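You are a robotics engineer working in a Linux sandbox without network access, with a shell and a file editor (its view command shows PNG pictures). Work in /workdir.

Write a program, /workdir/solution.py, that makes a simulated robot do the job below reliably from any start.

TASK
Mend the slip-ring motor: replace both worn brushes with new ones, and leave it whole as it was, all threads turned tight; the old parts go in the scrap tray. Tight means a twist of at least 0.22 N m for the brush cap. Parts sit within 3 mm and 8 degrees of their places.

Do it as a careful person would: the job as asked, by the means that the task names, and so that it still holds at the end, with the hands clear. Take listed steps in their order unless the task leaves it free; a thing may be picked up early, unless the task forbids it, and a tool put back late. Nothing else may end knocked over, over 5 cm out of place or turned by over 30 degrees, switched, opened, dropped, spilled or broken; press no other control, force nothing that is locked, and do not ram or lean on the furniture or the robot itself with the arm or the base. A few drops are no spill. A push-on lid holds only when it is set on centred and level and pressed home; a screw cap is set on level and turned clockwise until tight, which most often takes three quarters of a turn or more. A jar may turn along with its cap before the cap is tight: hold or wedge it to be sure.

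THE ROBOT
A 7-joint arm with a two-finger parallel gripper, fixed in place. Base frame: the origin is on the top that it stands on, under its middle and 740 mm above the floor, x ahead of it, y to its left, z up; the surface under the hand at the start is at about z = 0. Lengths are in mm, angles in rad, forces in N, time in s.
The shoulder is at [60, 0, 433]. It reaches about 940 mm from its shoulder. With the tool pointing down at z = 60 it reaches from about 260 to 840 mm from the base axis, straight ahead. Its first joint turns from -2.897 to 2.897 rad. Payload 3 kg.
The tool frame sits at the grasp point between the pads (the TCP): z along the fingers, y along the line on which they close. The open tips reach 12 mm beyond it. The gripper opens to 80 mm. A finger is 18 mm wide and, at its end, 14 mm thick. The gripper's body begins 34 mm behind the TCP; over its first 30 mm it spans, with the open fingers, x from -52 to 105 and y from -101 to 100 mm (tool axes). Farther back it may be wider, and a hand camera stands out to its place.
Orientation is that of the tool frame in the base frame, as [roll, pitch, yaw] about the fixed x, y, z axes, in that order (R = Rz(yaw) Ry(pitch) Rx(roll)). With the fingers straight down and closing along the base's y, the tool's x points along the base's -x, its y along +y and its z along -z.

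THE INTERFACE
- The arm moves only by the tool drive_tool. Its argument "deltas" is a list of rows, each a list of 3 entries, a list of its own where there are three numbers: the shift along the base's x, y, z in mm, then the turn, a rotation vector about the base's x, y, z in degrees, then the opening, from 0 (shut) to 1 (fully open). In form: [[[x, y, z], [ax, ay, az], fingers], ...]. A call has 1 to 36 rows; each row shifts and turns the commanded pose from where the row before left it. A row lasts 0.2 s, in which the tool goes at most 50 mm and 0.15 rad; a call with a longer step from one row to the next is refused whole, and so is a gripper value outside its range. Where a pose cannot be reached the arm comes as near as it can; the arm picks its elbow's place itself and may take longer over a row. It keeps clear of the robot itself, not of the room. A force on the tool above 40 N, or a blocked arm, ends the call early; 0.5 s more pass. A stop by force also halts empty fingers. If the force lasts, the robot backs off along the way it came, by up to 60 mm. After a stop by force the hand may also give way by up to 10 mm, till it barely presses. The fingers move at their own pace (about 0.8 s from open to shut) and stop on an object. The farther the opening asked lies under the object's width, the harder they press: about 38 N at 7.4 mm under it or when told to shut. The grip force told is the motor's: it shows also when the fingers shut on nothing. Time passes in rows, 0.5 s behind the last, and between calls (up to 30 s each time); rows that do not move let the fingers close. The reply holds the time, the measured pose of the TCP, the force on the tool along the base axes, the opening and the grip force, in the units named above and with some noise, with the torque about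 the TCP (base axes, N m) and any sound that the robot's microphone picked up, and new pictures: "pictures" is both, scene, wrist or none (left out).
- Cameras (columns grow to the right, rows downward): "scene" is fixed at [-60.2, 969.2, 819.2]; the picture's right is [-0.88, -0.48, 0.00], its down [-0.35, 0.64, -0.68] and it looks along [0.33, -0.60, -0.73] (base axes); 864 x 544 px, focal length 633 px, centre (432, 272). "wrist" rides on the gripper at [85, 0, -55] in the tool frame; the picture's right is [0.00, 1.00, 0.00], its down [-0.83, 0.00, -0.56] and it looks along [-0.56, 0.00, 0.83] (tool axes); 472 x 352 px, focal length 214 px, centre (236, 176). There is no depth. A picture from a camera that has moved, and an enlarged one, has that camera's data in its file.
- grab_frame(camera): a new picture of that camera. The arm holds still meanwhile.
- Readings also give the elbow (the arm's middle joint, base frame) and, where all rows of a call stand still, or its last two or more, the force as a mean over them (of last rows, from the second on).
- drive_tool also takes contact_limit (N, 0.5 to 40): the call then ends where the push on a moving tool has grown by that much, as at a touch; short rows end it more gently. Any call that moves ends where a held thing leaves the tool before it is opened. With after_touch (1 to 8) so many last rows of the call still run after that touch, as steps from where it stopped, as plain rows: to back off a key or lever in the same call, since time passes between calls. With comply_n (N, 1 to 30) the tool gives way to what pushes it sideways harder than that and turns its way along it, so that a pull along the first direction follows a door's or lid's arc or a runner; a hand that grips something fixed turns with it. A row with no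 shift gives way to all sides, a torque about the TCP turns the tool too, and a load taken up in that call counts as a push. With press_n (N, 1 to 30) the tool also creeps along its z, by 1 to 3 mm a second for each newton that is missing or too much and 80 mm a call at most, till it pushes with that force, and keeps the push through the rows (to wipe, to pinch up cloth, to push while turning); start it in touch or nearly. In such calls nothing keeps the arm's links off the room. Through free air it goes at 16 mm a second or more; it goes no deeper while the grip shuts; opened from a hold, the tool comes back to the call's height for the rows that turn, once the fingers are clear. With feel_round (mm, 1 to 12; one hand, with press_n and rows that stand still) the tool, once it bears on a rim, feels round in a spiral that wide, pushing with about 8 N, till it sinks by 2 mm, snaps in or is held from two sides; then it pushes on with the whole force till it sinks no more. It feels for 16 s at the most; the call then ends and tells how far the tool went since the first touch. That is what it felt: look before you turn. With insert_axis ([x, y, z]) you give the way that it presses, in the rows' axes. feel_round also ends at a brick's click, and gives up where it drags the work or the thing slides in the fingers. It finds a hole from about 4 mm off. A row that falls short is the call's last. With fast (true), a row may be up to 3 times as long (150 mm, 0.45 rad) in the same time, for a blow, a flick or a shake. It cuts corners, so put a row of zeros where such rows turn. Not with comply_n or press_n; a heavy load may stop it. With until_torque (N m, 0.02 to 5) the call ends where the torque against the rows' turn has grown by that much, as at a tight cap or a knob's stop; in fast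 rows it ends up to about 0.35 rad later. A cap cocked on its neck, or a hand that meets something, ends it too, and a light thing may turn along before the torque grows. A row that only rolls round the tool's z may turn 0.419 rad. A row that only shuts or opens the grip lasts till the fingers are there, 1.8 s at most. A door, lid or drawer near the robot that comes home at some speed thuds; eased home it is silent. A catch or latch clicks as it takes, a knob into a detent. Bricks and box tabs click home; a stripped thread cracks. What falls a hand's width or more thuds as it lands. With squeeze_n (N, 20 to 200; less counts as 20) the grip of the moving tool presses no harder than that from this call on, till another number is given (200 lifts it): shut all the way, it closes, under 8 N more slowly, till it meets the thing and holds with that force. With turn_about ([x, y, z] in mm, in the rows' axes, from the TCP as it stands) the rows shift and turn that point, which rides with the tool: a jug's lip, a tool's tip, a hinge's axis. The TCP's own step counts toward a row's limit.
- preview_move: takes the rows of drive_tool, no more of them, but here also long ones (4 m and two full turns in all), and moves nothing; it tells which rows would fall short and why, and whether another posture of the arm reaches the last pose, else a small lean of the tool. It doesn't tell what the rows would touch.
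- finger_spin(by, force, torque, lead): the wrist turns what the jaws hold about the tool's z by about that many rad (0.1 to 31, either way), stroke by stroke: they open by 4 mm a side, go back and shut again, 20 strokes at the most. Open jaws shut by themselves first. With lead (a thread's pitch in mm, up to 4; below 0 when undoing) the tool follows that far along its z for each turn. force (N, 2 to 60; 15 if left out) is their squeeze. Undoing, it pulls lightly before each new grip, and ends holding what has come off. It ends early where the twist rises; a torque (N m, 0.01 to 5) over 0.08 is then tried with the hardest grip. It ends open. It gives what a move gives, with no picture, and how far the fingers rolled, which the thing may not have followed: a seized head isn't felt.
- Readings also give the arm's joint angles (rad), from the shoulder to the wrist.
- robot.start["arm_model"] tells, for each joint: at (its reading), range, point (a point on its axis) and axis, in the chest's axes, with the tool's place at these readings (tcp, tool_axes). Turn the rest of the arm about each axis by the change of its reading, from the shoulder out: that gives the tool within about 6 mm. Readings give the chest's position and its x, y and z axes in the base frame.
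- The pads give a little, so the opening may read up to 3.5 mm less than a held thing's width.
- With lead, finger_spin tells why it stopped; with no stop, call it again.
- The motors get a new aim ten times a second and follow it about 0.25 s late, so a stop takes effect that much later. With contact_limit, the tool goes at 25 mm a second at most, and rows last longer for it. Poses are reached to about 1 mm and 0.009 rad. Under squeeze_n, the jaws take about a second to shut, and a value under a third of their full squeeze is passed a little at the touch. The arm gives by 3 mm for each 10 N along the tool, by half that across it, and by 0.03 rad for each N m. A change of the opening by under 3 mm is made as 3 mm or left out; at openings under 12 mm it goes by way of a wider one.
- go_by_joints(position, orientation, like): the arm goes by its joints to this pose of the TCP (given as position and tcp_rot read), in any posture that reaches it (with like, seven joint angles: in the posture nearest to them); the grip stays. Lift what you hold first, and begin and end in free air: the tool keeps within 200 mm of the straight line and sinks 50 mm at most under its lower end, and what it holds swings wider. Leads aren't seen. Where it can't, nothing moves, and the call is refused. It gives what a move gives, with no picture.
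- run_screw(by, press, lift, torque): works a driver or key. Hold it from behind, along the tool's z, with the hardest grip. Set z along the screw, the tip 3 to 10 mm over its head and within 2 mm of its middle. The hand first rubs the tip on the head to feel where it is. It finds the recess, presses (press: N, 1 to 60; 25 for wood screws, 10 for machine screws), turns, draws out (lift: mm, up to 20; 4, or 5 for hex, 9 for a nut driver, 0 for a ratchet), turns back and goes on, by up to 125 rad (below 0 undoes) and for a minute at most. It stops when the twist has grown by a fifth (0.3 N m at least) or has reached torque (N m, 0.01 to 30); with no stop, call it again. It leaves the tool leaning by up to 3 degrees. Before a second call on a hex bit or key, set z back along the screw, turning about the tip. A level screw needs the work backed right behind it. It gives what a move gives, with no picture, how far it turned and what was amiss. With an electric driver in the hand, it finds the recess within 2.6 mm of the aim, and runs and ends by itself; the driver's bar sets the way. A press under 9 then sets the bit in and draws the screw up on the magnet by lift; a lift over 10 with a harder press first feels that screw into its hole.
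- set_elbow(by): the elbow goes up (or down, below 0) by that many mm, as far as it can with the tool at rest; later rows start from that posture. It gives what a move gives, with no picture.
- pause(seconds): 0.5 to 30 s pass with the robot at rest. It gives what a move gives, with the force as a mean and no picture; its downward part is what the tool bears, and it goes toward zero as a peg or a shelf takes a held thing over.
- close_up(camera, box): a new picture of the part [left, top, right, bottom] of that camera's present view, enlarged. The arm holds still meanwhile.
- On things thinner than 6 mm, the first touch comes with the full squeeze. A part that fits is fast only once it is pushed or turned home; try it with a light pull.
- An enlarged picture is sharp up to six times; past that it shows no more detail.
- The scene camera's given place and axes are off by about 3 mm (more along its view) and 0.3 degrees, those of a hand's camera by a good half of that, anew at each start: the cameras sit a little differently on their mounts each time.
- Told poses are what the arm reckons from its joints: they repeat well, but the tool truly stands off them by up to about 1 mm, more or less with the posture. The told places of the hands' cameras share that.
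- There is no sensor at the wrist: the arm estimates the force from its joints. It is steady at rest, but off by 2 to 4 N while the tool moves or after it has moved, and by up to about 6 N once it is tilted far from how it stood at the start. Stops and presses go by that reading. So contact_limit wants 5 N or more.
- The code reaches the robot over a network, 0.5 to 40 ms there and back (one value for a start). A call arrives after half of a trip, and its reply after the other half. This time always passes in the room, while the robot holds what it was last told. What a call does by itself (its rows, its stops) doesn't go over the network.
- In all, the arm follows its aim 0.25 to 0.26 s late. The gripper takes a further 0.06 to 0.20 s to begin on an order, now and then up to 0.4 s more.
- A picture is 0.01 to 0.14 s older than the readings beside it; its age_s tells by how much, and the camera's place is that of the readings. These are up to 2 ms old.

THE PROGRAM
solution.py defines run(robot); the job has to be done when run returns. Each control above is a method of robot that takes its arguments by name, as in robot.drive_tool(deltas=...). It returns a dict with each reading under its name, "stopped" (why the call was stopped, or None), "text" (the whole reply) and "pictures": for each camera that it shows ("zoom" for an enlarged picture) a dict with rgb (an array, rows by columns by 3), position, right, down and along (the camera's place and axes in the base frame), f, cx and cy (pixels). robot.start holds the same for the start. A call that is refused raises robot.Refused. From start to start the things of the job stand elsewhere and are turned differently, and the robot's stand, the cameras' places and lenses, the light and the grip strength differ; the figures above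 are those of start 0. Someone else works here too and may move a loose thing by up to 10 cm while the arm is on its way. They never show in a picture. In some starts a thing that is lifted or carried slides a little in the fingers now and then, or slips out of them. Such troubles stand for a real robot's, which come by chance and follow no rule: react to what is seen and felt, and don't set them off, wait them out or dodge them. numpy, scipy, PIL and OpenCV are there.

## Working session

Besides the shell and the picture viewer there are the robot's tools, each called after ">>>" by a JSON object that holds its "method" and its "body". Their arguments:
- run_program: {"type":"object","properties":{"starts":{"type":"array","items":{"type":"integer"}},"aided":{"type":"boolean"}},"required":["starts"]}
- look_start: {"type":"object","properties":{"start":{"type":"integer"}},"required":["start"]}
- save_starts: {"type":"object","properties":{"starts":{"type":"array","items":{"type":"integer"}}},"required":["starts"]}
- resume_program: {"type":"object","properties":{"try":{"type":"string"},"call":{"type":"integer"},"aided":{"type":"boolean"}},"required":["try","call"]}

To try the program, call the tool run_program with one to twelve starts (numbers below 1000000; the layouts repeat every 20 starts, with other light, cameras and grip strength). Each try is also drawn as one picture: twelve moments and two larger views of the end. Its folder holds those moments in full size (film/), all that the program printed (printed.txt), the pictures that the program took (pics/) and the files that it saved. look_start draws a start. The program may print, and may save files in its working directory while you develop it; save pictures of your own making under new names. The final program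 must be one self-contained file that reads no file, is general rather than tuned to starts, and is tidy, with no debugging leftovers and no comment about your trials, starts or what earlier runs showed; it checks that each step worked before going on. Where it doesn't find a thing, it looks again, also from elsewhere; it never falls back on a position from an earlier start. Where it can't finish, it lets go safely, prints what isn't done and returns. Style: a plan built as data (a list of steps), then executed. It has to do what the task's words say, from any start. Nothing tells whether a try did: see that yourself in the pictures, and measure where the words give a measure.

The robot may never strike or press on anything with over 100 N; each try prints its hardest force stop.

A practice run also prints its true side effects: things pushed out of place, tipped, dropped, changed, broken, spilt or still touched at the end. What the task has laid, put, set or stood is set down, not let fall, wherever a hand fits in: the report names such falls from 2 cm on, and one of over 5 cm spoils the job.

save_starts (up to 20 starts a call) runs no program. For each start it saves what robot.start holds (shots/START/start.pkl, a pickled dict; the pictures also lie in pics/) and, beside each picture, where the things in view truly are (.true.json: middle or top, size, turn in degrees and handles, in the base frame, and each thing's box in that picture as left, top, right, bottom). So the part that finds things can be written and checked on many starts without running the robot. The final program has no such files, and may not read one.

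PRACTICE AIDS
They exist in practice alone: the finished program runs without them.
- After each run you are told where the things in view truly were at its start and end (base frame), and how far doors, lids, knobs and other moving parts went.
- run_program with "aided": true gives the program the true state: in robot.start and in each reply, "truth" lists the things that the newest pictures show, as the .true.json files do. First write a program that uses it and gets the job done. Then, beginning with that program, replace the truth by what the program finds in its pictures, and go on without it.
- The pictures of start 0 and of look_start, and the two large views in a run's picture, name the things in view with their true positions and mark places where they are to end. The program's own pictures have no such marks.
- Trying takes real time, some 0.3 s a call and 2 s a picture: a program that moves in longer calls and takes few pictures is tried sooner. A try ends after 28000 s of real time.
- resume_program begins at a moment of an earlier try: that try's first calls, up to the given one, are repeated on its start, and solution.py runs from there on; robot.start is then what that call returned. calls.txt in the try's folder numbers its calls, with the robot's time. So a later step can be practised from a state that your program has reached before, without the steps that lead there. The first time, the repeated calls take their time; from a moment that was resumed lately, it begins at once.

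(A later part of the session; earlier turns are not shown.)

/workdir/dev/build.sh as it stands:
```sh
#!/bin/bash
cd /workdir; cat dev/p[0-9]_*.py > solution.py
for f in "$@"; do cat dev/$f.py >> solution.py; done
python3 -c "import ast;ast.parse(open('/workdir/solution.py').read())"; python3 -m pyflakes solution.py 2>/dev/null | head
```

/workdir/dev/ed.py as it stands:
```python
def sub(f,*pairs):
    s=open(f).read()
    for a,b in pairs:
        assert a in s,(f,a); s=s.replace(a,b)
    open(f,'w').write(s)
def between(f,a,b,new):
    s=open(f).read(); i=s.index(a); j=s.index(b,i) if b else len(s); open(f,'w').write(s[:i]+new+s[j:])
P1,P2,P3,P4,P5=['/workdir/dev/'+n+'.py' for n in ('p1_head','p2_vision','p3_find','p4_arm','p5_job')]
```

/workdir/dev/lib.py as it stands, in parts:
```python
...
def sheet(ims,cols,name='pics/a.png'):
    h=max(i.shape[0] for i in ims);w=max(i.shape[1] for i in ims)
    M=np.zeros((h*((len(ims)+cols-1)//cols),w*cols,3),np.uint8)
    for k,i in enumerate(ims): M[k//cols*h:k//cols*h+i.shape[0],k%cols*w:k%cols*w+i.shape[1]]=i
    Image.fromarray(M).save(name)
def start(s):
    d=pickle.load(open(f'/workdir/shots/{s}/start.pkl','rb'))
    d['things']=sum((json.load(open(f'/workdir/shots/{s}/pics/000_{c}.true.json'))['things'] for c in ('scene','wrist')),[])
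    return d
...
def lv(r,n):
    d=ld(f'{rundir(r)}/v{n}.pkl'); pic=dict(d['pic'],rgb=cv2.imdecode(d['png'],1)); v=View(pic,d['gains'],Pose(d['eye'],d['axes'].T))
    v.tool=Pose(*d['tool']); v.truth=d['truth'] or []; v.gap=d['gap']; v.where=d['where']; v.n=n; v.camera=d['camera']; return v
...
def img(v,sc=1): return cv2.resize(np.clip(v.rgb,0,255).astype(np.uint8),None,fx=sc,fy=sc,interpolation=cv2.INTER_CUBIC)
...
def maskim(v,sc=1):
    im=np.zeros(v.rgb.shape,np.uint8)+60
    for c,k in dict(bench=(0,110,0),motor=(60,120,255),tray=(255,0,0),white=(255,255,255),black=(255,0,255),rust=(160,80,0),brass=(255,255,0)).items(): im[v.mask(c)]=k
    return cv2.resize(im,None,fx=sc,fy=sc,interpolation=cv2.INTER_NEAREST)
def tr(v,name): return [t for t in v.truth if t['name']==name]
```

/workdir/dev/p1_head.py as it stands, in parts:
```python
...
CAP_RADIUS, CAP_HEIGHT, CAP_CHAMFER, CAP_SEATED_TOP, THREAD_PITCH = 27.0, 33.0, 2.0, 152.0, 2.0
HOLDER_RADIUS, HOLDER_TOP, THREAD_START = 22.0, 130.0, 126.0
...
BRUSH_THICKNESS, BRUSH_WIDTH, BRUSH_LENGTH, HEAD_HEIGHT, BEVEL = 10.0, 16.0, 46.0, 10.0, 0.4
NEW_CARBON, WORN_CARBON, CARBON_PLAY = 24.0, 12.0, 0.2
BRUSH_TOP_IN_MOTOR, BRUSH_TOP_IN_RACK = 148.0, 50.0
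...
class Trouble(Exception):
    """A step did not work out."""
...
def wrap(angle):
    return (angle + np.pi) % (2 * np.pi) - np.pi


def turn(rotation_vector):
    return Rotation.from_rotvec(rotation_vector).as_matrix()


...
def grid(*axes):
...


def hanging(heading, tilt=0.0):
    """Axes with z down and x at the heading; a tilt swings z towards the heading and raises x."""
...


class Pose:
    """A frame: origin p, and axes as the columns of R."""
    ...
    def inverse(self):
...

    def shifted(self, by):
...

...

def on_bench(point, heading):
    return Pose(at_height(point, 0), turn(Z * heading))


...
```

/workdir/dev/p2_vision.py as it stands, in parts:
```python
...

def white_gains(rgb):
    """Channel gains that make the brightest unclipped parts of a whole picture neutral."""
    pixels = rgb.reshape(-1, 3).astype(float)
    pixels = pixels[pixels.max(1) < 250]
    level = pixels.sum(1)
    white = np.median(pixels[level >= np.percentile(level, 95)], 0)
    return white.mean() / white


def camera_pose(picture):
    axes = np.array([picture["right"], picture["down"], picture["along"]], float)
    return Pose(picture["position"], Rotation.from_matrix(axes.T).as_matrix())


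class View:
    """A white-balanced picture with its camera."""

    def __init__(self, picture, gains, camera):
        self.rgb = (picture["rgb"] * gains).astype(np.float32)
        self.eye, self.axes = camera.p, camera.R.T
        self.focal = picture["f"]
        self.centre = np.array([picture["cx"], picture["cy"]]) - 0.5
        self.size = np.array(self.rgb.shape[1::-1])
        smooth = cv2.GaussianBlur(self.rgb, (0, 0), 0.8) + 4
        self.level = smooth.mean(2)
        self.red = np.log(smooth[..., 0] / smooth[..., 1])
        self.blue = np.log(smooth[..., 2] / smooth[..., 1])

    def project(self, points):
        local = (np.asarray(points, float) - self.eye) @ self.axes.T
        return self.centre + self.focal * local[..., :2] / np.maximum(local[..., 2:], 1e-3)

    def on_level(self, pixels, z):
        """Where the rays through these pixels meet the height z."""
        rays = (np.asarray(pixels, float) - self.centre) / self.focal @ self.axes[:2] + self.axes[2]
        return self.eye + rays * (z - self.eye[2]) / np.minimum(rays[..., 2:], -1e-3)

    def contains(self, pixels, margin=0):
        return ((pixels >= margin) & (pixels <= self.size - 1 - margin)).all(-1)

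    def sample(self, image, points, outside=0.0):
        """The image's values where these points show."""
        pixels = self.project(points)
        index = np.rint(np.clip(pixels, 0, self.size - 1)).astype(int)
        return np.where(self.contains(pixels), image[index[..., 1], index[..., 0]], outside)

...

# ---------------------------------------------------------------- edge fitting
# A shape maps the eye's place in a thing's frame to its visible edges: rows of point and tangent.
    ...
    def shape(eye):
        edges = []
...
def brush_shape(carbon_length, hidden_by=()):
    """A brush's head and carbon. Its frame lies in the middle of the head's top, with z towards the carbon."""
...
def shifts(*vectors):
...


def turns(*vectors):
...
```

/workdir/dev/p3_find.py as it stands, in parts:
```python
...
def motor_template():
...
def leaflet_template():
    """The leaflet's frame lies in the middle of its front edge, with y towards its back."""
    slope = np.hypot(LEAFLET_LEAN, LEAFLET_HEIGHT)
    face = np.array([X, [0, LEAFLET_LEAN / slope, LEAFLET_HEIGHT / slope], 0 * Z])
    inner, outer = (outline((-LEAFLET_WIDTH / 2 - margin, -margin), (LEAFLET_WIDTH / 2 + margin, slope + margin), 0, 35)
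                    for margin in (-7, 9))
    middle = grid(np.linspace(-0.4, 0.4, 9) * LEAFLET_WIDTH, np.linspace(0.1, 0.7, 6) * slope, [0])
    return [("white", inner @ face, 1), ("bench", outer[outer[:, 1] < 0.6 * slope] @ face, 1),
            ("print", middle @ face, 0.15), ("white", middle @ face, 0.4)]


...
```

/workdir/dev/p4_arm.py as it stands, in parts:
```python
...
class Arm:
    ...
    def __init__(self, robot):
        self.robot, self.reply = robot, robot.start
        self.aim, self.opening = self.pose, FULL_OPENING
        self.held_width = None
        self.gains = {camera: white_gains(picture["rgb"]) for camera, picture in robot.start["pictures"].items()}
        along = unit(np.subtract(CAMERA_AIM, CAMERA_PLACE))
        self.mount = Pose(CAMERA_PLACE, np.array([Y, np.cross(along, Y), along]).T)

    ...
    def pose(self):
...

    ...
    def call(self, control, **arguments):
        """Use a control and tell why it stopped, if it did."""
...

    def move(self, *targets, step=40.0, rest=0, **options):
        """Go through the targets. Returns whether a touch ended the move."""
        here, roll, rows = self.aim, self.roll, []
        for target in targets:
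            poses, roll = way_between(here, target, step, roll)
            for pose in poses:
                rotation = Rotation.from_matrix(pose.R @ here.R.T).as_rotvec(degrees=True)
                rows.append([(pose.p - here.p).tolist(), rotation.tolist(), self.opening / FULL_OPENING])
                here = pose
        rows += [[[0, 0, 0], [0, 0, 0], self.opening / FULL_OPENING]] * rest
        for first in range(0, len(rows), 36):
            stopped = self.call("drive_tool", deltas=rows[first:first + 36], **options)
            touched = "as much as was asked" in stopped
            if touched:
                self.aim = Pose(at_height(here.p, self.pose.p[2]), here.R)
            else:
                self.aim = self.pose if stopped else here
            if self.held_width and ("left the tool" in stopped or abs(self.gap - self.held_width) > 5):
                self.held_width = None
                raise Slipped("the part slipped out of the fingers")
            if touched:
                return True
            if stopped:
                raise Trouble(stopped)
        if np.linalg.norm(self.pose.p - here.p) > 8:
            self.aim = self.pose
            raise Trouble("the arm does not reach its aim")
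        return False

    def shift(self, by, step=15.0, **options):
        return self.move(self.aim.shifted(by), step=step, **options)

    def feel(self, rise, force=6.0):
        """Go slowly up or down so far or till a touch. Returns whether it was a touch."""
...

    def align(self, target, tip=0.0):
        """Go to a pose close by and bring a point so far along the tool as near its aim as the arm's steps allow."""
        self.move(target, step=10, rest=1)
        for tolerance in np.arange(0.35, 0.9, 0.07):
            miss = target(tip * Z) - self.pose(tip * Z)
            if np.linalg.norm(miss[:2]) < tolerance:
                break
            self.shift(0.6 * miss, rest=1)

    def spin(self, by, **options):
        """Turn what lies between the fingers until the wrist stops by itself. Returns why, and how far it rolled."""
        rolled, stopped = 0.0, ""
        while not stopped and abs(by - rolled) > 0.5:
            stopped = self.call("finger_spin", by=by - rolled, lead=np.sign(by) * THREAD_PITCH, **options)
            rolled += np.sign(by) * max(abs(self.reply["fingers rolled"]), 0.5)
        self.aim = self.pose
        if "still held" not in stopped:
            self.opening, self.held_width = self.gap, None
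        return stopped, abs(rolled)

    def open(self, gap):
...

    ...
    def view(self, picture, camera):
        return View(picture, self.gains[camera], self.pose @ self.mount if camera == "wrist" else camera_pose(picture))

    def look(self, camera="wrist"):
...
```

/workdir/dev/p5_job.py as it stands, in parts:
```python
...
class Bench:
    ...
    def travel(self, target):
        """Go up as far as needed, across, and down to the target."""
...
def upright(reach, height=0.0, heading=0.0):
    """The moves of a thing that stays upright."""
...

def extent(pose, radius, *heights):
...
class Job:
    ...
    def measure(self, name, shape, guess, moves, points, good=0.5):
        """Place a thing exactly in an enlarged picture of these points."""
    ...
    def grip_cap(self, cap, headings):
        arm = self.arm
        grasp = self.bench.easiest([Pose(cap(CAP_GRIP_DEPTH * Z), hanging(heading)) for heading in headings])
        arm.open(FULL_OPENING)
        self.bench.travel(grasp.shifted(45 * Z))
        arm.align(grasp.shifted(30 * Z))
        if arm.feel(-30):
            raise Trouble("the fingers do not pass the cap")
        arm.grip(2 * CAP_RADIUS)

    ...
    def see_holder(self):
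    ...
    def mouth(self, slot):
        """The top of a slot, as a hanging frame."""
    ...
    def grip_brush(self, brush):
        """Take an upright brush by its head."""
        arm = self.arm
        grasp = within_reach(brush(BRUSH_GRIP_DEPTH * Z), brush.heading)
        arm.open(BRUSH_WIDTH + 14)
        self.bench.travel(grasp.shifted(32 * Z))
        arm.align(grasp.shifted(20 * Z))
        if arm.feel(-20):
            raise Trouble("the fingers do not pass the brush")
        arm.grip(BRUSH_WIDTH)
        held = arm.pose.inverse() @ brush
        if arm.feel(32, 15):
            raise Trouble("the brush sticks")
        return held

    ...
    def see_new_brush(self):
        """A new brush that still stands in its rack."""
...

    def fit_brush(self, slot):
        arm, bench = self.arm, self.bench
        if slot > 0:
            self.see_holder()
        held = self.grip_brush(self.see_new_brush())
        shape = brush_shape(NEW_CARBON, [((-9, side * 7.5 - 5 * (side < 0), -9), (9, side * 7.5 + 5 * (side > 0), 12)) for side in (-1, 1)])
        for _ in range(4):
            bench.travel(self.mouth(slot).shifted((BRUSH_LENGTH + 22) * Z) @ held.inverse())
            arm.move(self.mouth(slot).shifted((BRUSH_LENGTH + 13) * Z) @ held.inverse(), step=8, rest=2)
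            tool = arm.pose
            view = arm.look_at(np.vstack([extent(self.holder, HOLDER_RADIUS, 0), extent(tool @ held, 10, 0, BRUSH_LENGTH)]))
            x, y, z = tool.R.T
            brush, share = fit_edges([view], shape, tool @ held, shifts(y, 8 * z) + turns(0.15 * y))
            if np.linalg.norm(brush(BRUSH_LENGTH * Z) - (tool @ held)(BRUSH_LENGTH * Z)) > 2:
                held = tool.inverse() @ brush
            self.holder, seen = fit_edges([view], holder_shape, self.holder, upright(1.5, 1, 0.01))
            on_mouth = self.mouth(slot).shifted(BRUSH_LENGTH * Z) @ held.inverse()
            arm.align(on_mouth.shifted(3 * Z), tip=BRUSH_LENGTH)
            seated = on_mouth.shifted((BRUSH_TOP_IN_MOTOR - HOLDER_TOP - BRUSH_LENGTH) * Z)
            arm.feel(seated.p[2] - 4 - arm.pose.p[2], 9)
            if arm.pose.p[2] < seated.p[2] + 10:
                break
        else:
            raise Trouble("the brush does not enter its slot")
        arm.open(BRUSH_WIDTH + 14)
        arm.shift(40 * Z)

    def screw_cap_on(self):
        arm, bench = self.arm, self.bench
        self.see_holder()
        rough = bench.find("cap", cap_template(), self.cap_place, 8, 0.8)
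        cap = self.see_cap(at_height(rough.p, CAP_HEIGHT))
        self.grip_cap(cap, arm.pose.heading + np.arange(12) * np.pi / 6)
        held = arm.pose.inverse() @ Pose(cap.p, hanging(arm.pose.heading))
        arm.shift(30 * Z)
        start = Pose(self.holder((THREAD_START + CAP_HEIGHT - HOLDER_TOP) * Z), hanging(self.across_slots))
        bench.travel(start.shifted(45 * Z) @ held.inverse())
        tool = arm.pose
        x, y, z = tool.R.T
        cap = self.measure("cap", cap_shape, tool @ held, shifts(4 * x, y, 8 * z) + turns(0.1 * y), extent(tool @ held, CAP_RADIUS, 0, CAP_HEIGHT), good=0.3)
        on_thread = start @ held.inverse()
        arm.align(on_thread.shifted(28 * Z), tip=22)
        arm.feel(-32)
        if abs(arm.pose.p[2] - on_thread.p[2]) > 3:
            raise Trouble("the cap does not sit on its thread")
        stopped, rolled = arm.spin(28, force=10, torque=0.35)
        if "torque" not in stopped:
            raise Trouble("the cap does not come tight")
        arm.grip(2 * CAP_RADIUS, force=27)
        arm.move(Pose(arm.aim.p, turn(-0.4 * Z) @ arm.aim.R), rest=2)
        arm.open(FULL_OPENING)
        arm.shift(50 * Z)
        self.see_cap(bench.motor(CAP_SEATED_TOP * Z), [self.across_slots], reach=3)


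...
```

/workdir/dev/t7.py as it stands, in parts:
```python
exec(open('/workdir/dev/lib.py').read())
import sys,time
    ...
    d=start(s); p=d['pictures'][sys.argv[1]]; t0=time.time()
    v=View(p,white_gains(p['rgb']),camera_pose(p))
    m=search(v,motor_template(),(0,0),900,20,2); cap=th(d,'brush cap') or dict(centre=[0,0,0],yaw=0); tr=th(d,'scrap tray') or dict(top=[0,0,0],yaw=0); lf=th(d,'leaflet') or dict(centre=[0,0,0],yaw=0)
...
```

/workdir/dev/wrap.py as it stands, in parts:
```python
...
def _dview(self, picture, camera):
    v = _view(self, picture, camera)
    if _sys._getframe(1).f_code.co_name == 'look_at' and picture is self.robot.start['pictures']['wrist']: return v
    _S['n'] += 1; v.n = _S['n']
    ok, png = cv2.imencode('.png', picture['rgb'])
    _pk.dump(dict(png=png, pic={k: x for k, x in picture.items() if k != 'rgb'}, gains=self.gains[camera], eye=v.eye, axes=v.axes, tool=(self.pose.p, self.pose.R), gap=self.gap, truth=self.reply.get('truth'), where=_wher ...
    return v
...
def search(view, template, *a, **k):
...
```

```bash
cd /workdir; cat > /tmp/e.py <<'E'
exec(open('dev/ed.py').read())
between(P2,'def white_gains','def camera_pose','''def log_ratios(rgb):
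    """Brightness, and the logarithms of red and of blue over green."""
    smooth = cv2.GaussianBlur(rgb.astype(np.float32), (0, 0), 0.8) + 4
    return smooth.mean(2), np.log(smooth[..., 0] / smooth[..., 1]), np.log(smooth[..., 2] / smooth[..., 1])


''')
between(P2,'class View:','    def project','''class View:
    """A picture with its camera. Colours and brightness are measured against those of the green bench."""

    def __init__(self, picture, camera):
        self.rgb = picture["rgb"].astype(np.float32)
        self.eye, self.axes = camera.p, camera.R.T
        self.focal = picture["f"]
        self.centre = np.array([picture["cx"], picture["cy"]]) - 0.5
        self.size = np.array(self.rgb.shape[1::-1])
        self.blind = np.zeros(self.rgb.shape[:2], np.uint8)
        self.level, self.red, self.blue = log_ratios(self.rgb)
        bench = self.mask("bench")
        if bench.mean() > 0.03:
            self.red += BENCH_RED - np.median(self.red[bench])
            self.blue += BENCH_BLUE - np.median(self.blue[bench])
        self.level /= np.median(self.level[bench] if bench.mean() > 0.03 else self.level)

    def cover(self, points):
        """Disregard what shows within the outline of these points."""
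        cv2.fillConvexPoly(self.blind, cv2.convexHull(np.rint(self.project(points)).astype(np.int32)), 1)

''')
between(P2,'        index = np.rint(np.clip(pixels','# ---------------------------------------------------------------- edge fitting','''        column, row = np.moveaxis(np.rint(np.clip(pixels, 0, self.size - 1)).astype(int), -1, 0)
        return np.where(self.contains(pixels) & (self.blind[row, column] == 0), image[row, column], outside)

    def mask(self, colour):
        """Where a colour of the table shows; "a|b" is either, "not a" the rest."""
        if colour.startswith("not "):
            return ~self.mask(colour[4:])
        return np.any([COLOURS[name](self.red, self.blue, self.level) for name in colour.split("|")], 0)


''')
sub(P2,('def log_ratios','''BENCH_RED, BENCH_BLUE = -0.52, -0.19
COLOURS = {
    "bench": lambda red, blue, level: (red < -0.3) & (red + blue < -0.45),
    "motor": lambda red, blue, level: (red + blue > -0.42) & (blue - red > 0.16) & (red < -0.08),
    "tray": lambda red, blue, level: (red > 0.65) & (blue > -0.45),
    "brass": lambda red, blue, level: (red > -0.2) & (red < 0.45) & (blue < -0.6),
    "rust": lambda red, blue, level: (red > 0.05) & (red < 0.5) & (blue < -0.12) & (blue > -0.55),
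    "white": lambda red, blue, level: (np.hypot(red, blue) < 0.19) & (level > 1.45),
    "carbon": lambda red, blue, level: (np.hypot(red + 0.04, blue) < 0.17) & (level < 1.25),
    "black": lambda red, blue, level: (np.hypot(red + 0.04, blue) < 0.17) & (level < 0.9),
}


def log_ratios'''))
sub(P3,('("print", middle','("motor|black", middle'))
sub(P4,('''        self.gains = {camera: white_gains(picture["rgb"]) for camera, picture in robot.start["pictures"].items()}
''',''),
('''        return View(picture, self.gains[camera], self.pose @ self.mount if camera == "wrist" else camera_pose(picture))
''','''        if camera == "scene":
            return View(picture, camera_pose(picture))
        view, half = View(picture, self.pose @ self.mount), self.gap / 2
        for side in (-1, 1):
            view.cover(self.pose(np.vstack([grid([-11, 11], side * (half + np.array([-1, 16])), [14, -8]),
                                            grid([-18, 18], side * (half + np.array([8, 52])), [-34])])))
        if self.held_width:
            view.cover(self.pose(grid([-half, half], [-half, half], [-15, BRUSH_LENGTH + 5])))
        return view
'''),
('''            raise Trouble("the arm does not reach its aim")
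''','''            raise Trouble("the arm does not reach its aim")
        if targets and not options:
            self.aim = blend(here, self.pose, 0.3)      # the arm's own aim is not told and drifts from the one kept here
'''))
between(P4,'    def align','    def spin','')
sub(P1,('def on_bench','''def blend(start, end, share):
    rotation = Rotation.from_matrix(end.R @ start.R.T).as_rotvec()
    return Pose(start.p + share * (end.p - start.p), turn(share * rotation) @ start.R)


def on_bench'''))
sub(P5,('arm.align(grasp.shifted(30 * Z))','arm.move(grasp.shifted(30 * Z), step=10)'),
('arm.align(grasp.shifted(20 * Z))','arm.move(grasp.shifted(20 * Z), step=10)'),
('arm.align(on_thread.shifted(28 * Z), tip=22)','arm.move(on_thread.shifted(28 * Z), step=10)'))
between(P5,'    def fit_brush','    def screw_cap_on','''    def see_held_brush(self, held):
        """How the brush lies in the fingers, seen beside the motor against the bare bench."""
        arm = self.arm
        spot = self.bench.motor([-40, 100, BRUSH_TOP_IN_MOTOR + BRUSH_LENGTH + 10])
        self.bench.travel(Pose(spot, hanging(self.across_slots)))
        tool, pads = arm.pose, [((-9, y, -9), (9, y + 5, 12)) for y in (-12.5, 7.5)]
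        x, y, z = tool.R.T
        moves = shifts(y, 8 * z) + turns(0.2 * y)
        brush = self.measure("held brush", brush_shape(NEW_CARBON, pads), tool @ held, moves, extent(tool @ held, 14, 0, 52))
        slid = np.linalg.norm(brush(BRUSH_LENGTH * Z) - (tool @ held)(BRUSH_LENGTH * Z)) > 1.5
        return tool.inverse() @ brush if slid else held

    def fit_brush(self, slot):
        arm, bench = self.arm, self.bench
        if slot > 0:
            self.see_holder()
        held = self.grip_brush(self.see_new_brush())
        for _ in range(3):
            held = self.see_held_brush(held)
            bench.travel(self.mouth(slot).shifted((BRUSH_LENGTH + 25) * Z) @ held.inverse())
            self.holder = self.measure("holder", holder_shape, self.holder, upright(1.5, 0, 0.01), extent(self.holder, CAP_RADIUS, 0), 0.3)
            on_mouth = self.mouth(slot).shifted(BRUSH_LENGTH * Z) @ held.inverse()
            arm.move(on_mouth.shifted(14 * Z), step=8)
            arm.move(on_mouth.shifted(6 * Z), step=8)
            seated = on_mouth.p[2] + BRUSH_TOP_IN_MOTOR - HOLDER_TOP - BRUSH_LENGTH
            arm.feel(seated - 4 - arm.pose.p[2], 9)
            if arm.pose.p[2] > on_mouth.p[2] - 6:
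                arm.call("drive_tool", deltas=[[[0, 0, 0], [0, 0, 0], 0]] * 5, press_n=10, feel_round=3)
                arm.aim = arm.pose
            if arm.pose.p[2] < seated + 10:
                break
        else:
            raise Trouble("the brush does not enter its slot")
        arm.open(BRUSH_WIDTH + 14)
        arm.shift(40 * Z)

''')
sub('dev/wrap.py',('gains=self.gains[camera], ','blind=v.blind.astype(bool) if 0 else cv2.imencode(".png", v.blind)[1], '))
sub('dev/lib.py',("v=View(pic,d['gains'],Pose(d['eye'],d['axes'].T))","v=View(pic,Pose(d['eye'],d['axes'].T))\n    if 'blind' in d: v.blind=cv2.imdecode(d['blind'],0)"),("    return cv2.resize(im,None,fx=sc,fy=sc,interpolation=cv2.INTER_NEAREST)","    im[v.blind>0]//=3\n    return cv2.resize(im,None,fx=sc,fy=sc,interpolation=cv2.INTER_NEAREST)"))
sub('dev/t7.py',("white_gains(p['rgb']),",""))
E
python3 /tmp/e.py; dev/build.sh wrap; cat > /tmp/a.py <<'E'
exec(open('dev/lib.py').read())
ims=[]
for r,n in (('019_start3',5),('019_start2',20),('018',10)):
    v=lv(r,n); half=v.gap/2
    for side in (-1, 1):
        v.cover(v.tool(np.vstack([grid([-11, 11], side * (half + np.array([-1, 16])), [14, -8]),grid([-18, 18], side * (half + np.array([8, 52])), [-34])])))
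    ims+=[img(v),maskim(v)]
sheet(ims,2)
print([(round(s,2),p.p,np.degrees(p.heading)) for s,p in search(lv('019_start3',5),motor_template(),(0,0),900,15)])
E
python3 /tmp/a.py; (python3 dev/t7.py scene 0 50 > /tmp/o1 & python3 dev/t7.py scene 50 100 > /tmp/o2; wait); cat /tmp/o1 /tmp/o2 | awk '$3<0.8 || $5>12 || $6>8 || $6<-8 || $9<0.9 || $11>12' | cut -c1-60
```

```text
[(np.float32(0.89), array([364.5, 336.5,   0. ]), np.float64(92.25000000000001))]
9 motor 0.91 0.68     8    1 | tray 0.83 0.83    12   -1 | l
10 motor 0.95 0.71    10    0 | tray 1.00 1.00    14   -0 | 
13 motor 0.93 0.72     7    0 | tray 0.88 0.88    11    3 | 
15 motor 0.95 0.83    17    1 | tray 0.95 0.95    11   -4 | 
17 motor 0.96 0.67    13   -1 | tray 1.00 1.00    12   -0 | 
20 motor 0.89 0.82    26   18 | tray 0.95 0.95     7    0 | 
26 motor 0.96 0.78    15    0 | tray 1.00 1.00    10   -0 | 
28 motor 0.91 0.80     5   14 | tray 1.00 1.00    12   -0 | 
29 motor 0.95 0.65     6    1 | tray 0.82 0.82    12   -0 | 
34 motor 0.95 0.59     4    0 | tray 0.88 0.88     3    2 | 
35 motor 0.89 0.80    14   -6 | tray 1.00 1.00    13    0 | 
37 motor 0.94 0.74    14    0 | tray 0.98 0.98    19   -2 | 
42 motor 0.94 0.82    12    1 | tray 1.00 1.00    13    2 | 
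53 motor 0.93 0.69     3    1 | tray 0.70 0.70   355  -44 | 
58 motor 0.95 0.82     8   -1 | tray 0.97 0.97    15    0 | 
60 motor 0.92 0.82    14    4 | tray 1.00 1.00    11    1 | 
64 motor 0.94 0.78    13   -2 | tray 0.97 0.97    13    0 | 
65 motor 0.80 0.67     2  -25 | tray 0.70 0.70    55   -3 | 
71 motor 0.95 0.80    11    0 | tray 1.00 1.00    14    0 | 
73 motor 0.94 0.68     2    0 | tray 0.88 0.88     8    1 | 
76 motor 0.93 0.88    17   -1 | tray 1.00 1.00    20   -0 | 
83 motor 0.95 0.81    20   -0 | tray 1.00 1.00    14   -1 | 
85 motor 0.95 0.82    11    0 | tray 1.00 1.00    17    0 | 
90 motor 0.95 0.75    13   -0 | tray 1.00 1.00     9   -0 | 
93 motor 0.93 0.72     5    0 | tray 0.82 0.82    10    2 | 
98 motor 0.89 0.64    10   -0 | tray 0.85 0.85    13    1 | 
99 motor 0.93 0.72    22   -1 | tray 1.00 1.00    21   -1 | 
```

View /workdir/pics/a.png

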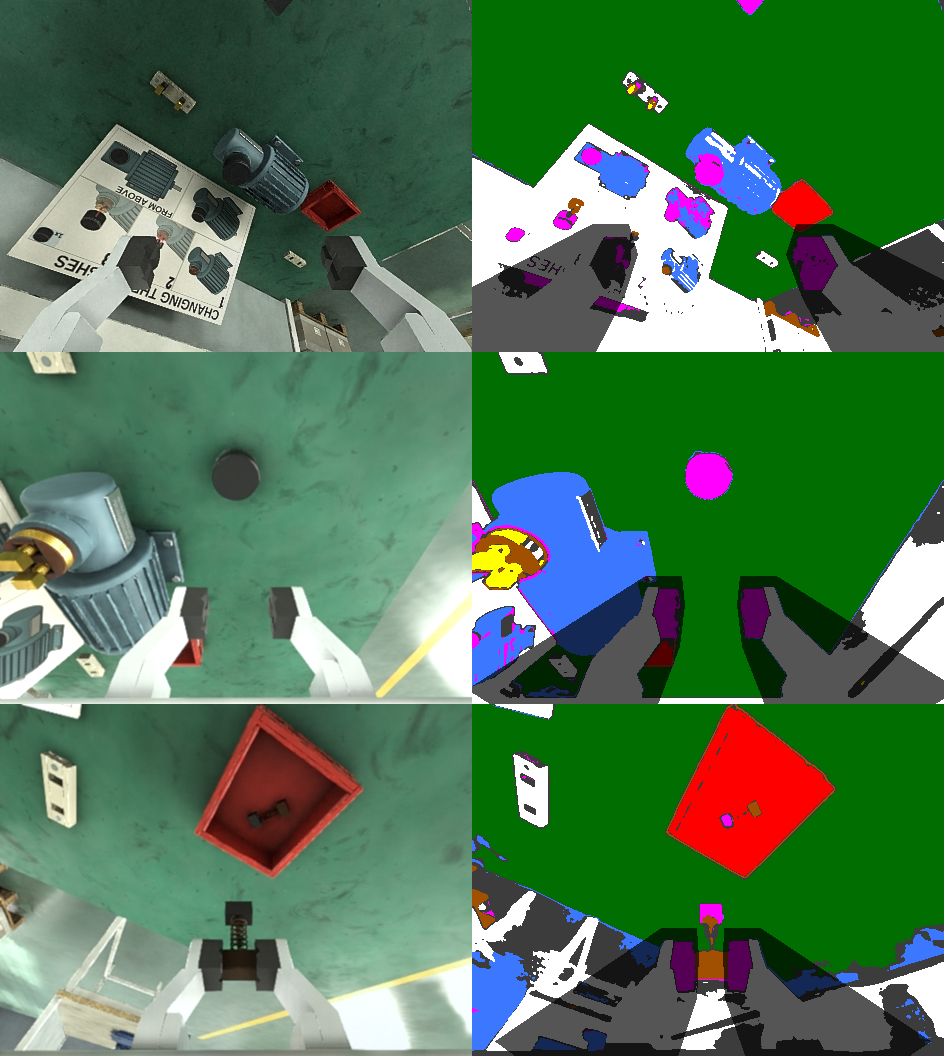

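```bash
cd /workdir; sed -i 's/np.array(\[8, 52\])/np.array([10, 36])/' dev/p4_arm.py; dev/build.sh wrap
```

```text
(no output)
```

>>> {"method": "run_program", "body": {"starts": [2,3,4,5,6,7,8,9], "aided": true}}

```text
start 2: the program ran to its end; ended at 243 s after 106 calls; force stops 0; side effects: brush cap is still touched; picture: runs/020_start2/film.png
truly, at the start (base frame, mm): new brush middle [370.0, 232.0, 27.0], turned -90.0 degrees; new brush middle [370.0, 188.0, 27.0], turned -90.0 degrees; brush cap middle [360.0, 380.0, 135.0], turned -90.0 degrees; scrap tray top [330.0, 710.0, 6.0], turned -90.0 degrees
truly, at the end (base frame, mm): new brush middle [360.0, 370.0, 125.0], turned -90.0 degrees; brush cap middle [360.0, 380.0, 140.0], turned -90.0 degrees; worn brush middle [334.0, 695.0, 29.0], turned 60.0 degrees; worn brush middle [326.0, 718.0, 11.0], turned -93.0 degrees; scrap tray top [330.0, 711.0, 6.0], turned -90.0 degrees; leaflet middle [610.0, 528.0, 133.0], turned -97.0 degrees; scrap tray middle [330.0, 711.0, 20.0], turned -90.0 degrees
Not done: screw the cap on: the cap does not sit on its thread
243s #106 screw_cap_on: the cap does not sit on its thread

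start 3: the program ran to its end; ended at 234 s after 104 calls; force stops 0; side effects: brush cap is still touched; picture: runs/020_start3/film.png
truly, at the start (base frame, mm): new brush middle [370.0, 182.0, 27.0], turned -90.0 degrees; new brush middle [370.0, 138.0, 27.0], turned -90.0 degrees; brush cap middle [360.0, 330.0, 135.0], turned -90.0 degrees; scrap tray top [330.0, 660.0, 6.0], turned -90.0 degrees
truly, at the end (base frame, mm): new brush middle [360.0, 340.0, 125.0], turned -90.0 degrees; new brush middle [360.0, 320.0, 125.0], turned -90.0 degrees; brush cap middle [360.0, 330.0, 142.0], turned -56.0 degrees; worn brush middle [335.0, 637.0, 29.0], turned 60.0 degrees; worn brush middle [327.0, 674.0, 29.0], turned -30.0 degrees; scrap tray top [330.0, 660.0, 6.0], turned -90.0 degrees; leaflet middle [596.0, 318.0, 133.0], turned -85.0 degrees; scrap tray middle [330.0, 660.0, 20.0], turned -90.0 degrees
Not done: screw the cap on: the cap does not sit on its thread
234s #104 screw_cap_on: the cap does not sit on its thread

start 4: the program ran to its end; ended at 116 s after 29 calls; force stops 0; side effects: none; picture: runs/020_start4/film.png
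truly, at the start (base frame, mm): new brush middle [270.0, 282.0, 27.0], turned -90.0 degrees; new brush middle [270.0, 238.0, 27.0], turned -90.0 degrees; brush cap middle [260.0, 430.0, 135.0], turned -90.0 degrees; scrap tray top [230.0, 760.0, 6.0], turned -90.0 degrees; leaflet middle [453.0, 565.0, 133.0], turned -95.0 degrees
truly, at the end (base frame, mm): brush cap middle [130.0, 330.0, 17.0], turned 59.0 degrees; worn brush middle [260.0, 440.0, 125.0], turned -90.0 degrees; worn brush middle [221.0, 767.0, 12.0], turned 33.0 degrees; scrap tray top [230.0, 760.0, 6.0], turned -90.0 degrees; scrap tray middle [230.0, 760.0, 20.0], turned -90.0 degrees; leaflet middle [453.0, 565.0, 133.0], turned -95.0 degrees
Not done: scrap the first worn brush: the part slipped out of the fingers
116s scrap_brush/travel ['heard: thud']
116s #29 scrap_brush/travel: the part slipped out of the fingers

start 5: the program ran to its end; ended at 217 s after 97 calls; force stops 0; side effects: none; picture: runs/020_start5/film.png
truly, at the start (base frame, mm): new brush middle [370.0, 132.0, 27.0], turned -90.0 degrees; new brush middle [370.0, 88.0, 27.0], turned -90.0 degrees; brush cap middle [360.0, 280.0, 135.0], turned -90.0 degrees; scrap tray top [330.0, 610.0, 6.0], turned -90.0 degrees; leaflet middle [614.0, 256.0, 133.0], turned -84.0 degrees
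truly, at the end (base frame, mm): new brush middle [360.0, 290.0, 125.0], turned -90.0 degrees; new brush middle [360.0, 270.0, 125.0], turned -90.0 degrees; brush cap middle [161.0, 311.0, 17.0], turned 60.0 degrees; worn brush middle [330.0, 589.0, 29.0], turned 60.0 degrees; worn brush middle [330.0, 626.0, 29.0], turned -30.0 degrees; scrap tray top [330.0, 610.0, 6.0], turned -90.0 degrees; scrap tray middle [330.0, 610.0, 20.0], turned -90.0 degrees; leaflet middle [614.0, 256.0, 133.0], turned -84.0 degrees
Not done: screw the cap on: the arm does not reach its aim
217s #97 screw_cap_on/grip_cap: the arm does not reach its aim

start 6: the program ran to its end; ended at 219 s after 96 calls; force stops 0; side effects: none; picture: runs/020_start6/film.png
truly, at the start (base frame, mm): new brush middle [370.0, 132.0, 27.0], turned -90.0 degrees; new brush middle [370.0, 88.0, 27.0], turned -90.0 degrees; brush cap middle [360.0, 280.0, 135.0], turned -90.0 degrees; scrap tray top [330.0, 610.0, 6.0], turned -90.0 degrees; leaflet middle [615.0, 241.0, 133.0], turned -85.0 degrees
truly, at the end (base frame, mm): new brush middle [360.0, 270.0, 125.0], turned -90.0 degrees; new brush middle [360.0, 290.0, 125.0], turned -90.0 degrees; brush cap middle [160.0, 310.0, 17.0], turned 60.0 degrees; worn brush middle [330.0, 588.0, 29.0], turned 60.0 degrees; worn brush middle [332.0, 624.0, 29.0], turned -30.0 degrees; scrap tray top [330.0, 610.0, 6.0], turned -90.0 degrees; scrap tray middle [330.0, 610.0, 20.0], turned -90.0 degrees
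Not done: screw the cap on: the arm does not reach its aim
219s #96 screw_cap_on/grip_cap/travel: the arm does not reach its aim

start 7: the program ran to its end; ended at 242 s after 105 calls; force stops 0; side effects: brush cap is still touched; picture: runs/020_start7/film.png
truly, at the start (base frame, mm): new brush middle [270.0, 282.0, 27.0], turned -90.0 degrees; new brush middle [270.0, 238.0, 27.0], turned -90.0 degrees; brush cap middle [260.0, 430.0, 135.0], turned -90.0 degrees; scrap tray top [230.0, 760.0, 6.0], turned -90.0 degrees; leaflet middle [528.0, 444.0, 133.0], turned -84.0 degrees
truly, at the end (base frame, mm): new brush middle [260.0, 420.0, 125.0], turned -90.0 degrees; brush cap middle [260.0, 430.0, 140.0], turned -90.0 degrees; worn brush middle [219.0, 731.0, 11.0], turned -150.0 degrees; worn brush middle [219.0, 780.0, 11.0], turned -150.0 degrees; scrap tray top [230.0, 761.0, 6.0], turned -90.0 degrees; leaflet middle [528.0, 444.0, 133.0], turned -84.0 degrees; scrap tray middle [230.0, 761.0, 20.0], turned -90.0 degrees
Not done: screw the cap on: the cap does not sit on its thread
242s #105 screw_cap_on: the cap does not sit on its thread

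start 8: the program ran to its end; ended at 210 s after 81 calls; force stops 0; side effects: none; picture: runs/020_start8/film.png
truly, at the start (base frame, mm): new brush middle [320.0, 282.0, 27.0], turned -90.0 degrees; new brush middle [320.0, 238.0, 27.0], turned -90.0 degrees; brush cap middle [310.0, 430.0, 135.0], turned -90.0 degrees; scrap tray top [280.0, 760.0, 6.0], turned -90.0 degrees
truly, at the end (base frame, mm): new brush middle [310.0, 440.0, 125.0], turned -90.0 degrees; new brush middle [331.0, 288.0, 22.0], turned -116.0 degrees; brush cap middle [172.0, 341.0, 17.0], turned -150.0 degrees; worn brush middle [268.0, 735.0, 11.0], turned -167.0 degrees; worn brush middle [272.0, 782.0, 11.0], turned -167.0 degrees; scrap tray top [281.0, 762.0, 6.0], turned -90.0 degrees; leaflet middle [538.0, 540.0, 133.0], turned -110.0 degrees
Not done: fit the second new brush: the part slipped out of the fingers
210s fit_brush/see_held_brush/travel ['heard: thud']
210s #81 fit_brush/see_held_brush/travel: the part slipped out of the fingers

start 9: the program ran to its end; ended at 79 s after 14 calls; force stops 0; side effects: none; picture: runs/020_start9/film.png
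truly, at the start (base frame, mm): new brush middle [426.0, -98.0, 27.0], turned -135.0 degrees; new brush middle [395.0, -129.0, 27.0], turned -135.0 degrees; brush cap middle [523.0, 14.0, 135.0], turned -135.0 degrees; scrap tray top [735.0, 269.0, 6.0], turned -135.0 degrees
truly, at the end (base frame, mm): new brush middle [426.0, -98.0, 27.0], turned -135.0 degrees; new brush middle [395.0, -129.0, 27.0], turned -135.0 degrees; brush cap middle [523.0, 14.0, 140.0], turned 56.0 degrees; leaflet middle [732.0, -136.0, 133.0], turned -121.0 degrees; scrap tray middle [735.0, 269.0, 20.0], turned -135.0 degrees
Not done: take the cap off: the part slipped out of the fingers
79s #14 take_cap_off/shift: the part slipped out of the fingers
```

```bash
cd /workdir; for s in 4 8 9; do echo == $s; grep -v "look grab\|close_up" runs/020_start$s/log.txt | sed 's/  */ /g' | tail -5 | cut -c1-260; done; for s in 2 3 7 5; do echo == $s;  grep -v "look grab\|close_up" runs/020_start$s/log.txt | sed 's/  */ /g' | tail -7 | cut -c1-230; done
```

```text
== 4
#26 107.5 scrap_brush/grip_brush/feel/shift p[260.1 419.6 177.4] h-90.2 l[-0. -0.09] n11 e[ 0.03 -0.36 -0.38] F[-0.5, 0.2, -1.9] M-0.23 g15.2/41.4 q[ 0.7 0.37 -0.23] 
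#27 110.7 scrap_brush/find/hover/travel p[239.6 768.3 200.1] h-90.1 l[19.05 -5.8 ] n13 e[0.21 0.45 0.1 ] F[-1.7, -0.1, 0.6] M-0.17 g15.2/41.0 q[1.13 0.26 0.02] 
 SEARCH tray v8 s0.87 p[226.42 779.63] h-89.8 | worn brush [242.0, 775.0, 181.0] yaw -89.0 tilt 20 0.1s
#29 116.1 scrap_brush/travel p[225.7 798.3 103.5] h60.2 l[26.83 -7.82] n25 e[-0.67 0.67 -0.5 ] F[-2.2, 0.3, 1.4] M-0.14 g0.0/28.7 q[ 1. 0.52 -2.25] stopped in row 25: the held thing left the tool; the commanded pose is now the measured on heard: thud
TROUBLE scrap_brush/travel ('the part slipped out of the fingers',)
== 8
#78 204.0 fit_brush/grip_brush/feel/shift p[320.1 238.3 46.9] h-89.7 l[-0.12 0.09] n7 e[ 0.76 0.24 -0.13] F[-4.2, 0.2, 0.4] M0.17 g30.1/0.1 q[-1.42 2.51 -2.05] 
#79 205.6 fit_brush/grip_brush/grip p[319.9 238.4 46.8] h-89.7 l[-0. 0.09] n3 e[ 0.56 0.34 -0.23] F[-4.3, 0.2, 0.8] M0.25 g15.4/37.1 q[-1.42 2.51 -2.05] 
#80 208.3 fit_brush/grip_brush/feel/shift p[319.7 238.4 78.8] h-89.7 l[-0. 0.09] n11 e[ 0.36 0.34 -0.23] F[-1.8, -1.5, -2.5] M-0.09 g15.4/36.9 q[-1.36 2.44 -1.97] 
#81 210.4 fit_brush/see_held_brush/travel p[233.8 355.7 202.9] h-89.8 l[-0.4 -0.21] n11 e[ 24.16 -33.31 -1.1 ] F[-1.9, -1.7, -0.2] M0.1 g0.0/27.6 q[-0.53 1.81 -1.09] stopped in row 8: the held thing left the tool; the commanded pose is now the measured one hea
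TROUBLE fit_brush/see_held_brush/travel ('the part slipped out of the fingers',)
== 9
#11 15.0 take_cap_off/grip_cap/grip p[523.1 14.5 139.4] h-136.0 l[-0.1 0.06] n3 e[-0.1 0.02 0.21] F[-0.7, 1.0, 0.3] M0.04 g53.4/28.5 q[ 0.37 -0.27 -1.01] 
#12 76.6 take_cap_off/spin p[523.4 14.7 149.9] h54.1 l[-0.13 0.7 ] F[-1.2, 1.4, -1.5] M-0.17 g53.8/28.0 q[-0.78 0.69 -3.5 ] (-15.882, 6) it has come off its thread and is still held
#13 77.9 take_cap_off/feel/shift p[523.3 14. 160.1] h54.1 l[-0.04 0.63] n4 e[-0.1 -0.7 0.2] F[-1.5, 0.8, -1.7] M-0.11 g53.8/28.0 q[-0.81 0.73 -3.52] 
#14 79.1 take_cap_off/shift p[523.3 14.2 194.8] h54.2 l[-0.15 0.57] n3 e[-0.1 -0.5 -0.1] F[-2.3, 2.2, -1.6] M-0.03 g43.4/0.1 q[-1. 0.94 -3.57] stopped in row 3: the held thing left the tool; the commanded pose is now the measured one
TROUBLE take_cap_off/shift ('the part slipped out of the fingers',)
== 2
#101 234.6 screw_cap_on/grip_cap/grip p[201.6 340.3 21.4] h-150.1 l[0.12 0.2 ] n3 e[-0.13 0.05 0.44] F[0.0, -0.3, 0.9] M0.09 g53.8/38.2 q[-1. 2.52 -0.57] 
#102 235.7 screw_cap_on/shift p[201.6 340.1 51.8] h-150.1 l[0.12 0.2 ] n3 e[-0.13 -0.15 0.84] F[-0.1, -1.0, -0.9] M-0.03 g53.8/38.9 q[-0.96 2.46 -0.51] 
#103 239.3 screw_cap_on/travel p[360.1 380.1 194.5] h-89.8 l[-0. 0.38] n15 e[0.08 0.22 0.38] F[-0.6, 0.8, -1.1] M-0.24 g53.8/38.6 q[-1.29 2.26 -1.16] 
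 FIT cap_shape v23 q0.83 p[360.05 380.03 206.45] h-89.8 moved[-0.04 -0.09 1.45] [ 2.52 0.01 -0.02] in tool [ 0.07 0.13 -11.95] [ 0.21 -2.64 0. ] | brush cap [360.0, 380.0, 189.0] yaw -90.0 tilt 0 0.0s
#105 240.3 screw_cap_on p[360.2 380.2 177. ] h-89.9 l[-0. 0.38] n2 e[ 0.18 0.32 -0.12] F[0.1, -0.3, -0.3] M-0.12 g53.8/37.8 q[-1.33 2.32 -1.2 ] 
#106 243.3 screw_cap_on/feel/shift p[359.9 380.1 145.4] h-89.8 l[-0.12 0.26] n11 e[-0.17 0.12 0.32] F[-1.1, -1.7, -2.3] M-0.03 g53.8/38.0 q[-1.41 2.42 -1.27] stopped in row 11: the force on the tool changed by as much as was asked
TROUBLE screw_cap_on ('the cap does not sit on its thread',)
== 3
#99 223.5 screw_cap_on/grip_cap/grip p[199.6 300.6 21.8] h29.9 l[-0.09 0.21] n3 e[-0.31 0.11 0.5 ] F[0.3, -1.9, -0.2] M-0.2 g53.8/37.8 q[ 0.49 0.33 -1.08] 
#100 224.6 screw_cap_on/shift p[199.7 300.7 51.8] h29.9 l[-0.09 0.21] n3 e[-0.21 0.21 0.5 ] F[-1.9, -0.2, -1.6] M-0.23 g53.8/37.8 q[ 0.49 0.33 -1.19] 
#101 230.3 screw_cap_on/travel p[360. 329.1 195.3] h-89.5 l[ 0.4 -0.32] n22 e[-0.47 -0.61 0.67] F[-1.5, -0.8, -1.4] M-0.04 g53.8/38.3 q[-1.2 2.14 -1.27] 
 FIT cap_shape v23 q0.88 p[360. 328.83 207.83] h-89.5 moved[0.27 0.09 1.94] [2.14 0.02 0.01] in tool [ 0.19 -0.07 -12.53] [-0.02 -1.91 -0. ] | brush cap [360.0, 330.0, 191.0] yaw -56.0 tilt 0 0.0s
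#103 231.3 screw_cap_on p[360.3 329.3 177.3] h-89.9 l[0.17 0.21] n2 e[-0.17 -0.41 -0.33] F[-0.9, -2.1, 1.0] M-0.11 g53.8/38.2 q[-1.27 2.22 -1.32] 
#104 234.1 screw_cap_on/feel/shift p[360.2 329.1 145.7] h-89.9 l[0.11 0.21] n11 e[-0.22 -0.49 0.17] F[-0.8, 0.0, 1.5] M-0.2 g53.8/38.9 q[-1.37 2.35 -1.42] 
TROUBLE screw_cap_on ('the cap does not sit on its thread',)
== 7
#100 233.1 screw_cap_on/grip_cap/grip p[121.1 359.6 21.5] h-150.3 l[ 0.04 -0.11] n3 e[0.3 0.3 0.95] F[-0.3, -1.3, -0.2] M-0.01 g53.9/41.0 q[-1.04 2.75 -0.4 ] 
#101 234.2 screw_cap_on/shift p[121.1 359.2 50.9] h-150.3 l[-0.02 -0.01] n3 e[ 0.3 -0.1 0.35] F[-0.9, -1.5, -1.8] M-0.09 g53.9/41.2 q[-1.05 2.74 -0.31] 
#102 238.2 screw_cap_on/travel p[260.3 430.5 195.2] h-90.8 l[ 0.11 -0.21] n15 e[0.51 0.04 0.77] F[-2.2, 1.4, 0.1] M-0.05 g53.9/40.6 q[0.14 0.91 0.07] 
 FIT cap_shape v23 q0.84 p[260.48 429.46 207.13] h-90.8 moved[ 0.11 -0.44 1.95] [ 2.37 -0.03 0.01] in tool [ 1.01 -0.23 -11.93] [-0.02 -2.25 -0. ] | brush cap [260.0, 430.0, 190.0] yaw -91.0 tilt 0 0.0s
#104 239.2 screw_cap_on p[260.1 430.6 177.5] h-90.3 l[ 0.11 -0.09] n2 e[0.31 0.14 0.07] F[-1.9, -0.5, -0.2] M0.04 g53.9/40.7 q[0.18 0.85 0.12] 
#105 242.3 screw_cap_on/feel/shift p[260.1 430.7 146. ] h-90.3 l[ 0.11 -0.09] n11 e[0.22 0.2 0.55] F[-0.2, 1.2, -1.2] M-0.01 g53.9/41.3 q[0.27 0.74 0.19] stopped in row 11: the force on the tool changed by as much as was asked; th
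TROUBLE screw_cap_on ('the cap does not sit on its thread',)
== 5
 SEARCH black v21 s0.93 p[161. 309.] h-77.4 | brush cap [161.0, 311.0, 17.0] yaw 60.0 tilt 0 0.1s
#93 210.9 screw_cap_on/see_cap/hover/travel p[133.7 357.1 77.9] h-59.9 l[ 0.1 -0.18] n8 e[ 0.2 0.47 -0.1 ] F[-0.7, -0.6, -0.5] M-0.07 g30.4/0.1 q[-1.04 2.69 -1.81] 
 FIT cap_shape v22 q0.89 p[160.91 311.37 31.61] h0.0 moved[-0.09 2.37 -1.39] [0. 0. 0.] | brush cap [161.0, 311.0, 17.0] yaw 60.0 tilt 0 0.0s
#95 212.5 screw_cap_on/grip_cap/open p[133.6 357.1 78. ] h-59.9 l[ 0.1 -0.18] n3 e[0.04 0.33 0.03] F[-0.4, -0.6, -0.5] M-0.07 g80.0/0.1 q[-1.04 2.69 -1.81] 
#96 215.9 screw_cap_on/grip_cap/travel p[160.5 312.5 73.2] h30.1 l[-0.32 -0.32] n15 e[-0.41 1.13 7.59] F[-0.1, -1.2, -1.0] M-0.02 g80.0/0.1 q[-1.29 2.86 -3.65] 
#97 216.8 screw_cap_on/grip_cap p[160.9 313.2 66.1] h30.0 l[-0.97 -0.1 ] n2 e[-0.01 1.83 15.49] F[-0.7, -0.1, 0.1] M0.01 g80.0/0.0 q[-1.29 2.85 -3.64] 
TROUBLE screw_cap_on/grip_cap ('the arm does not reach its aim',)
```

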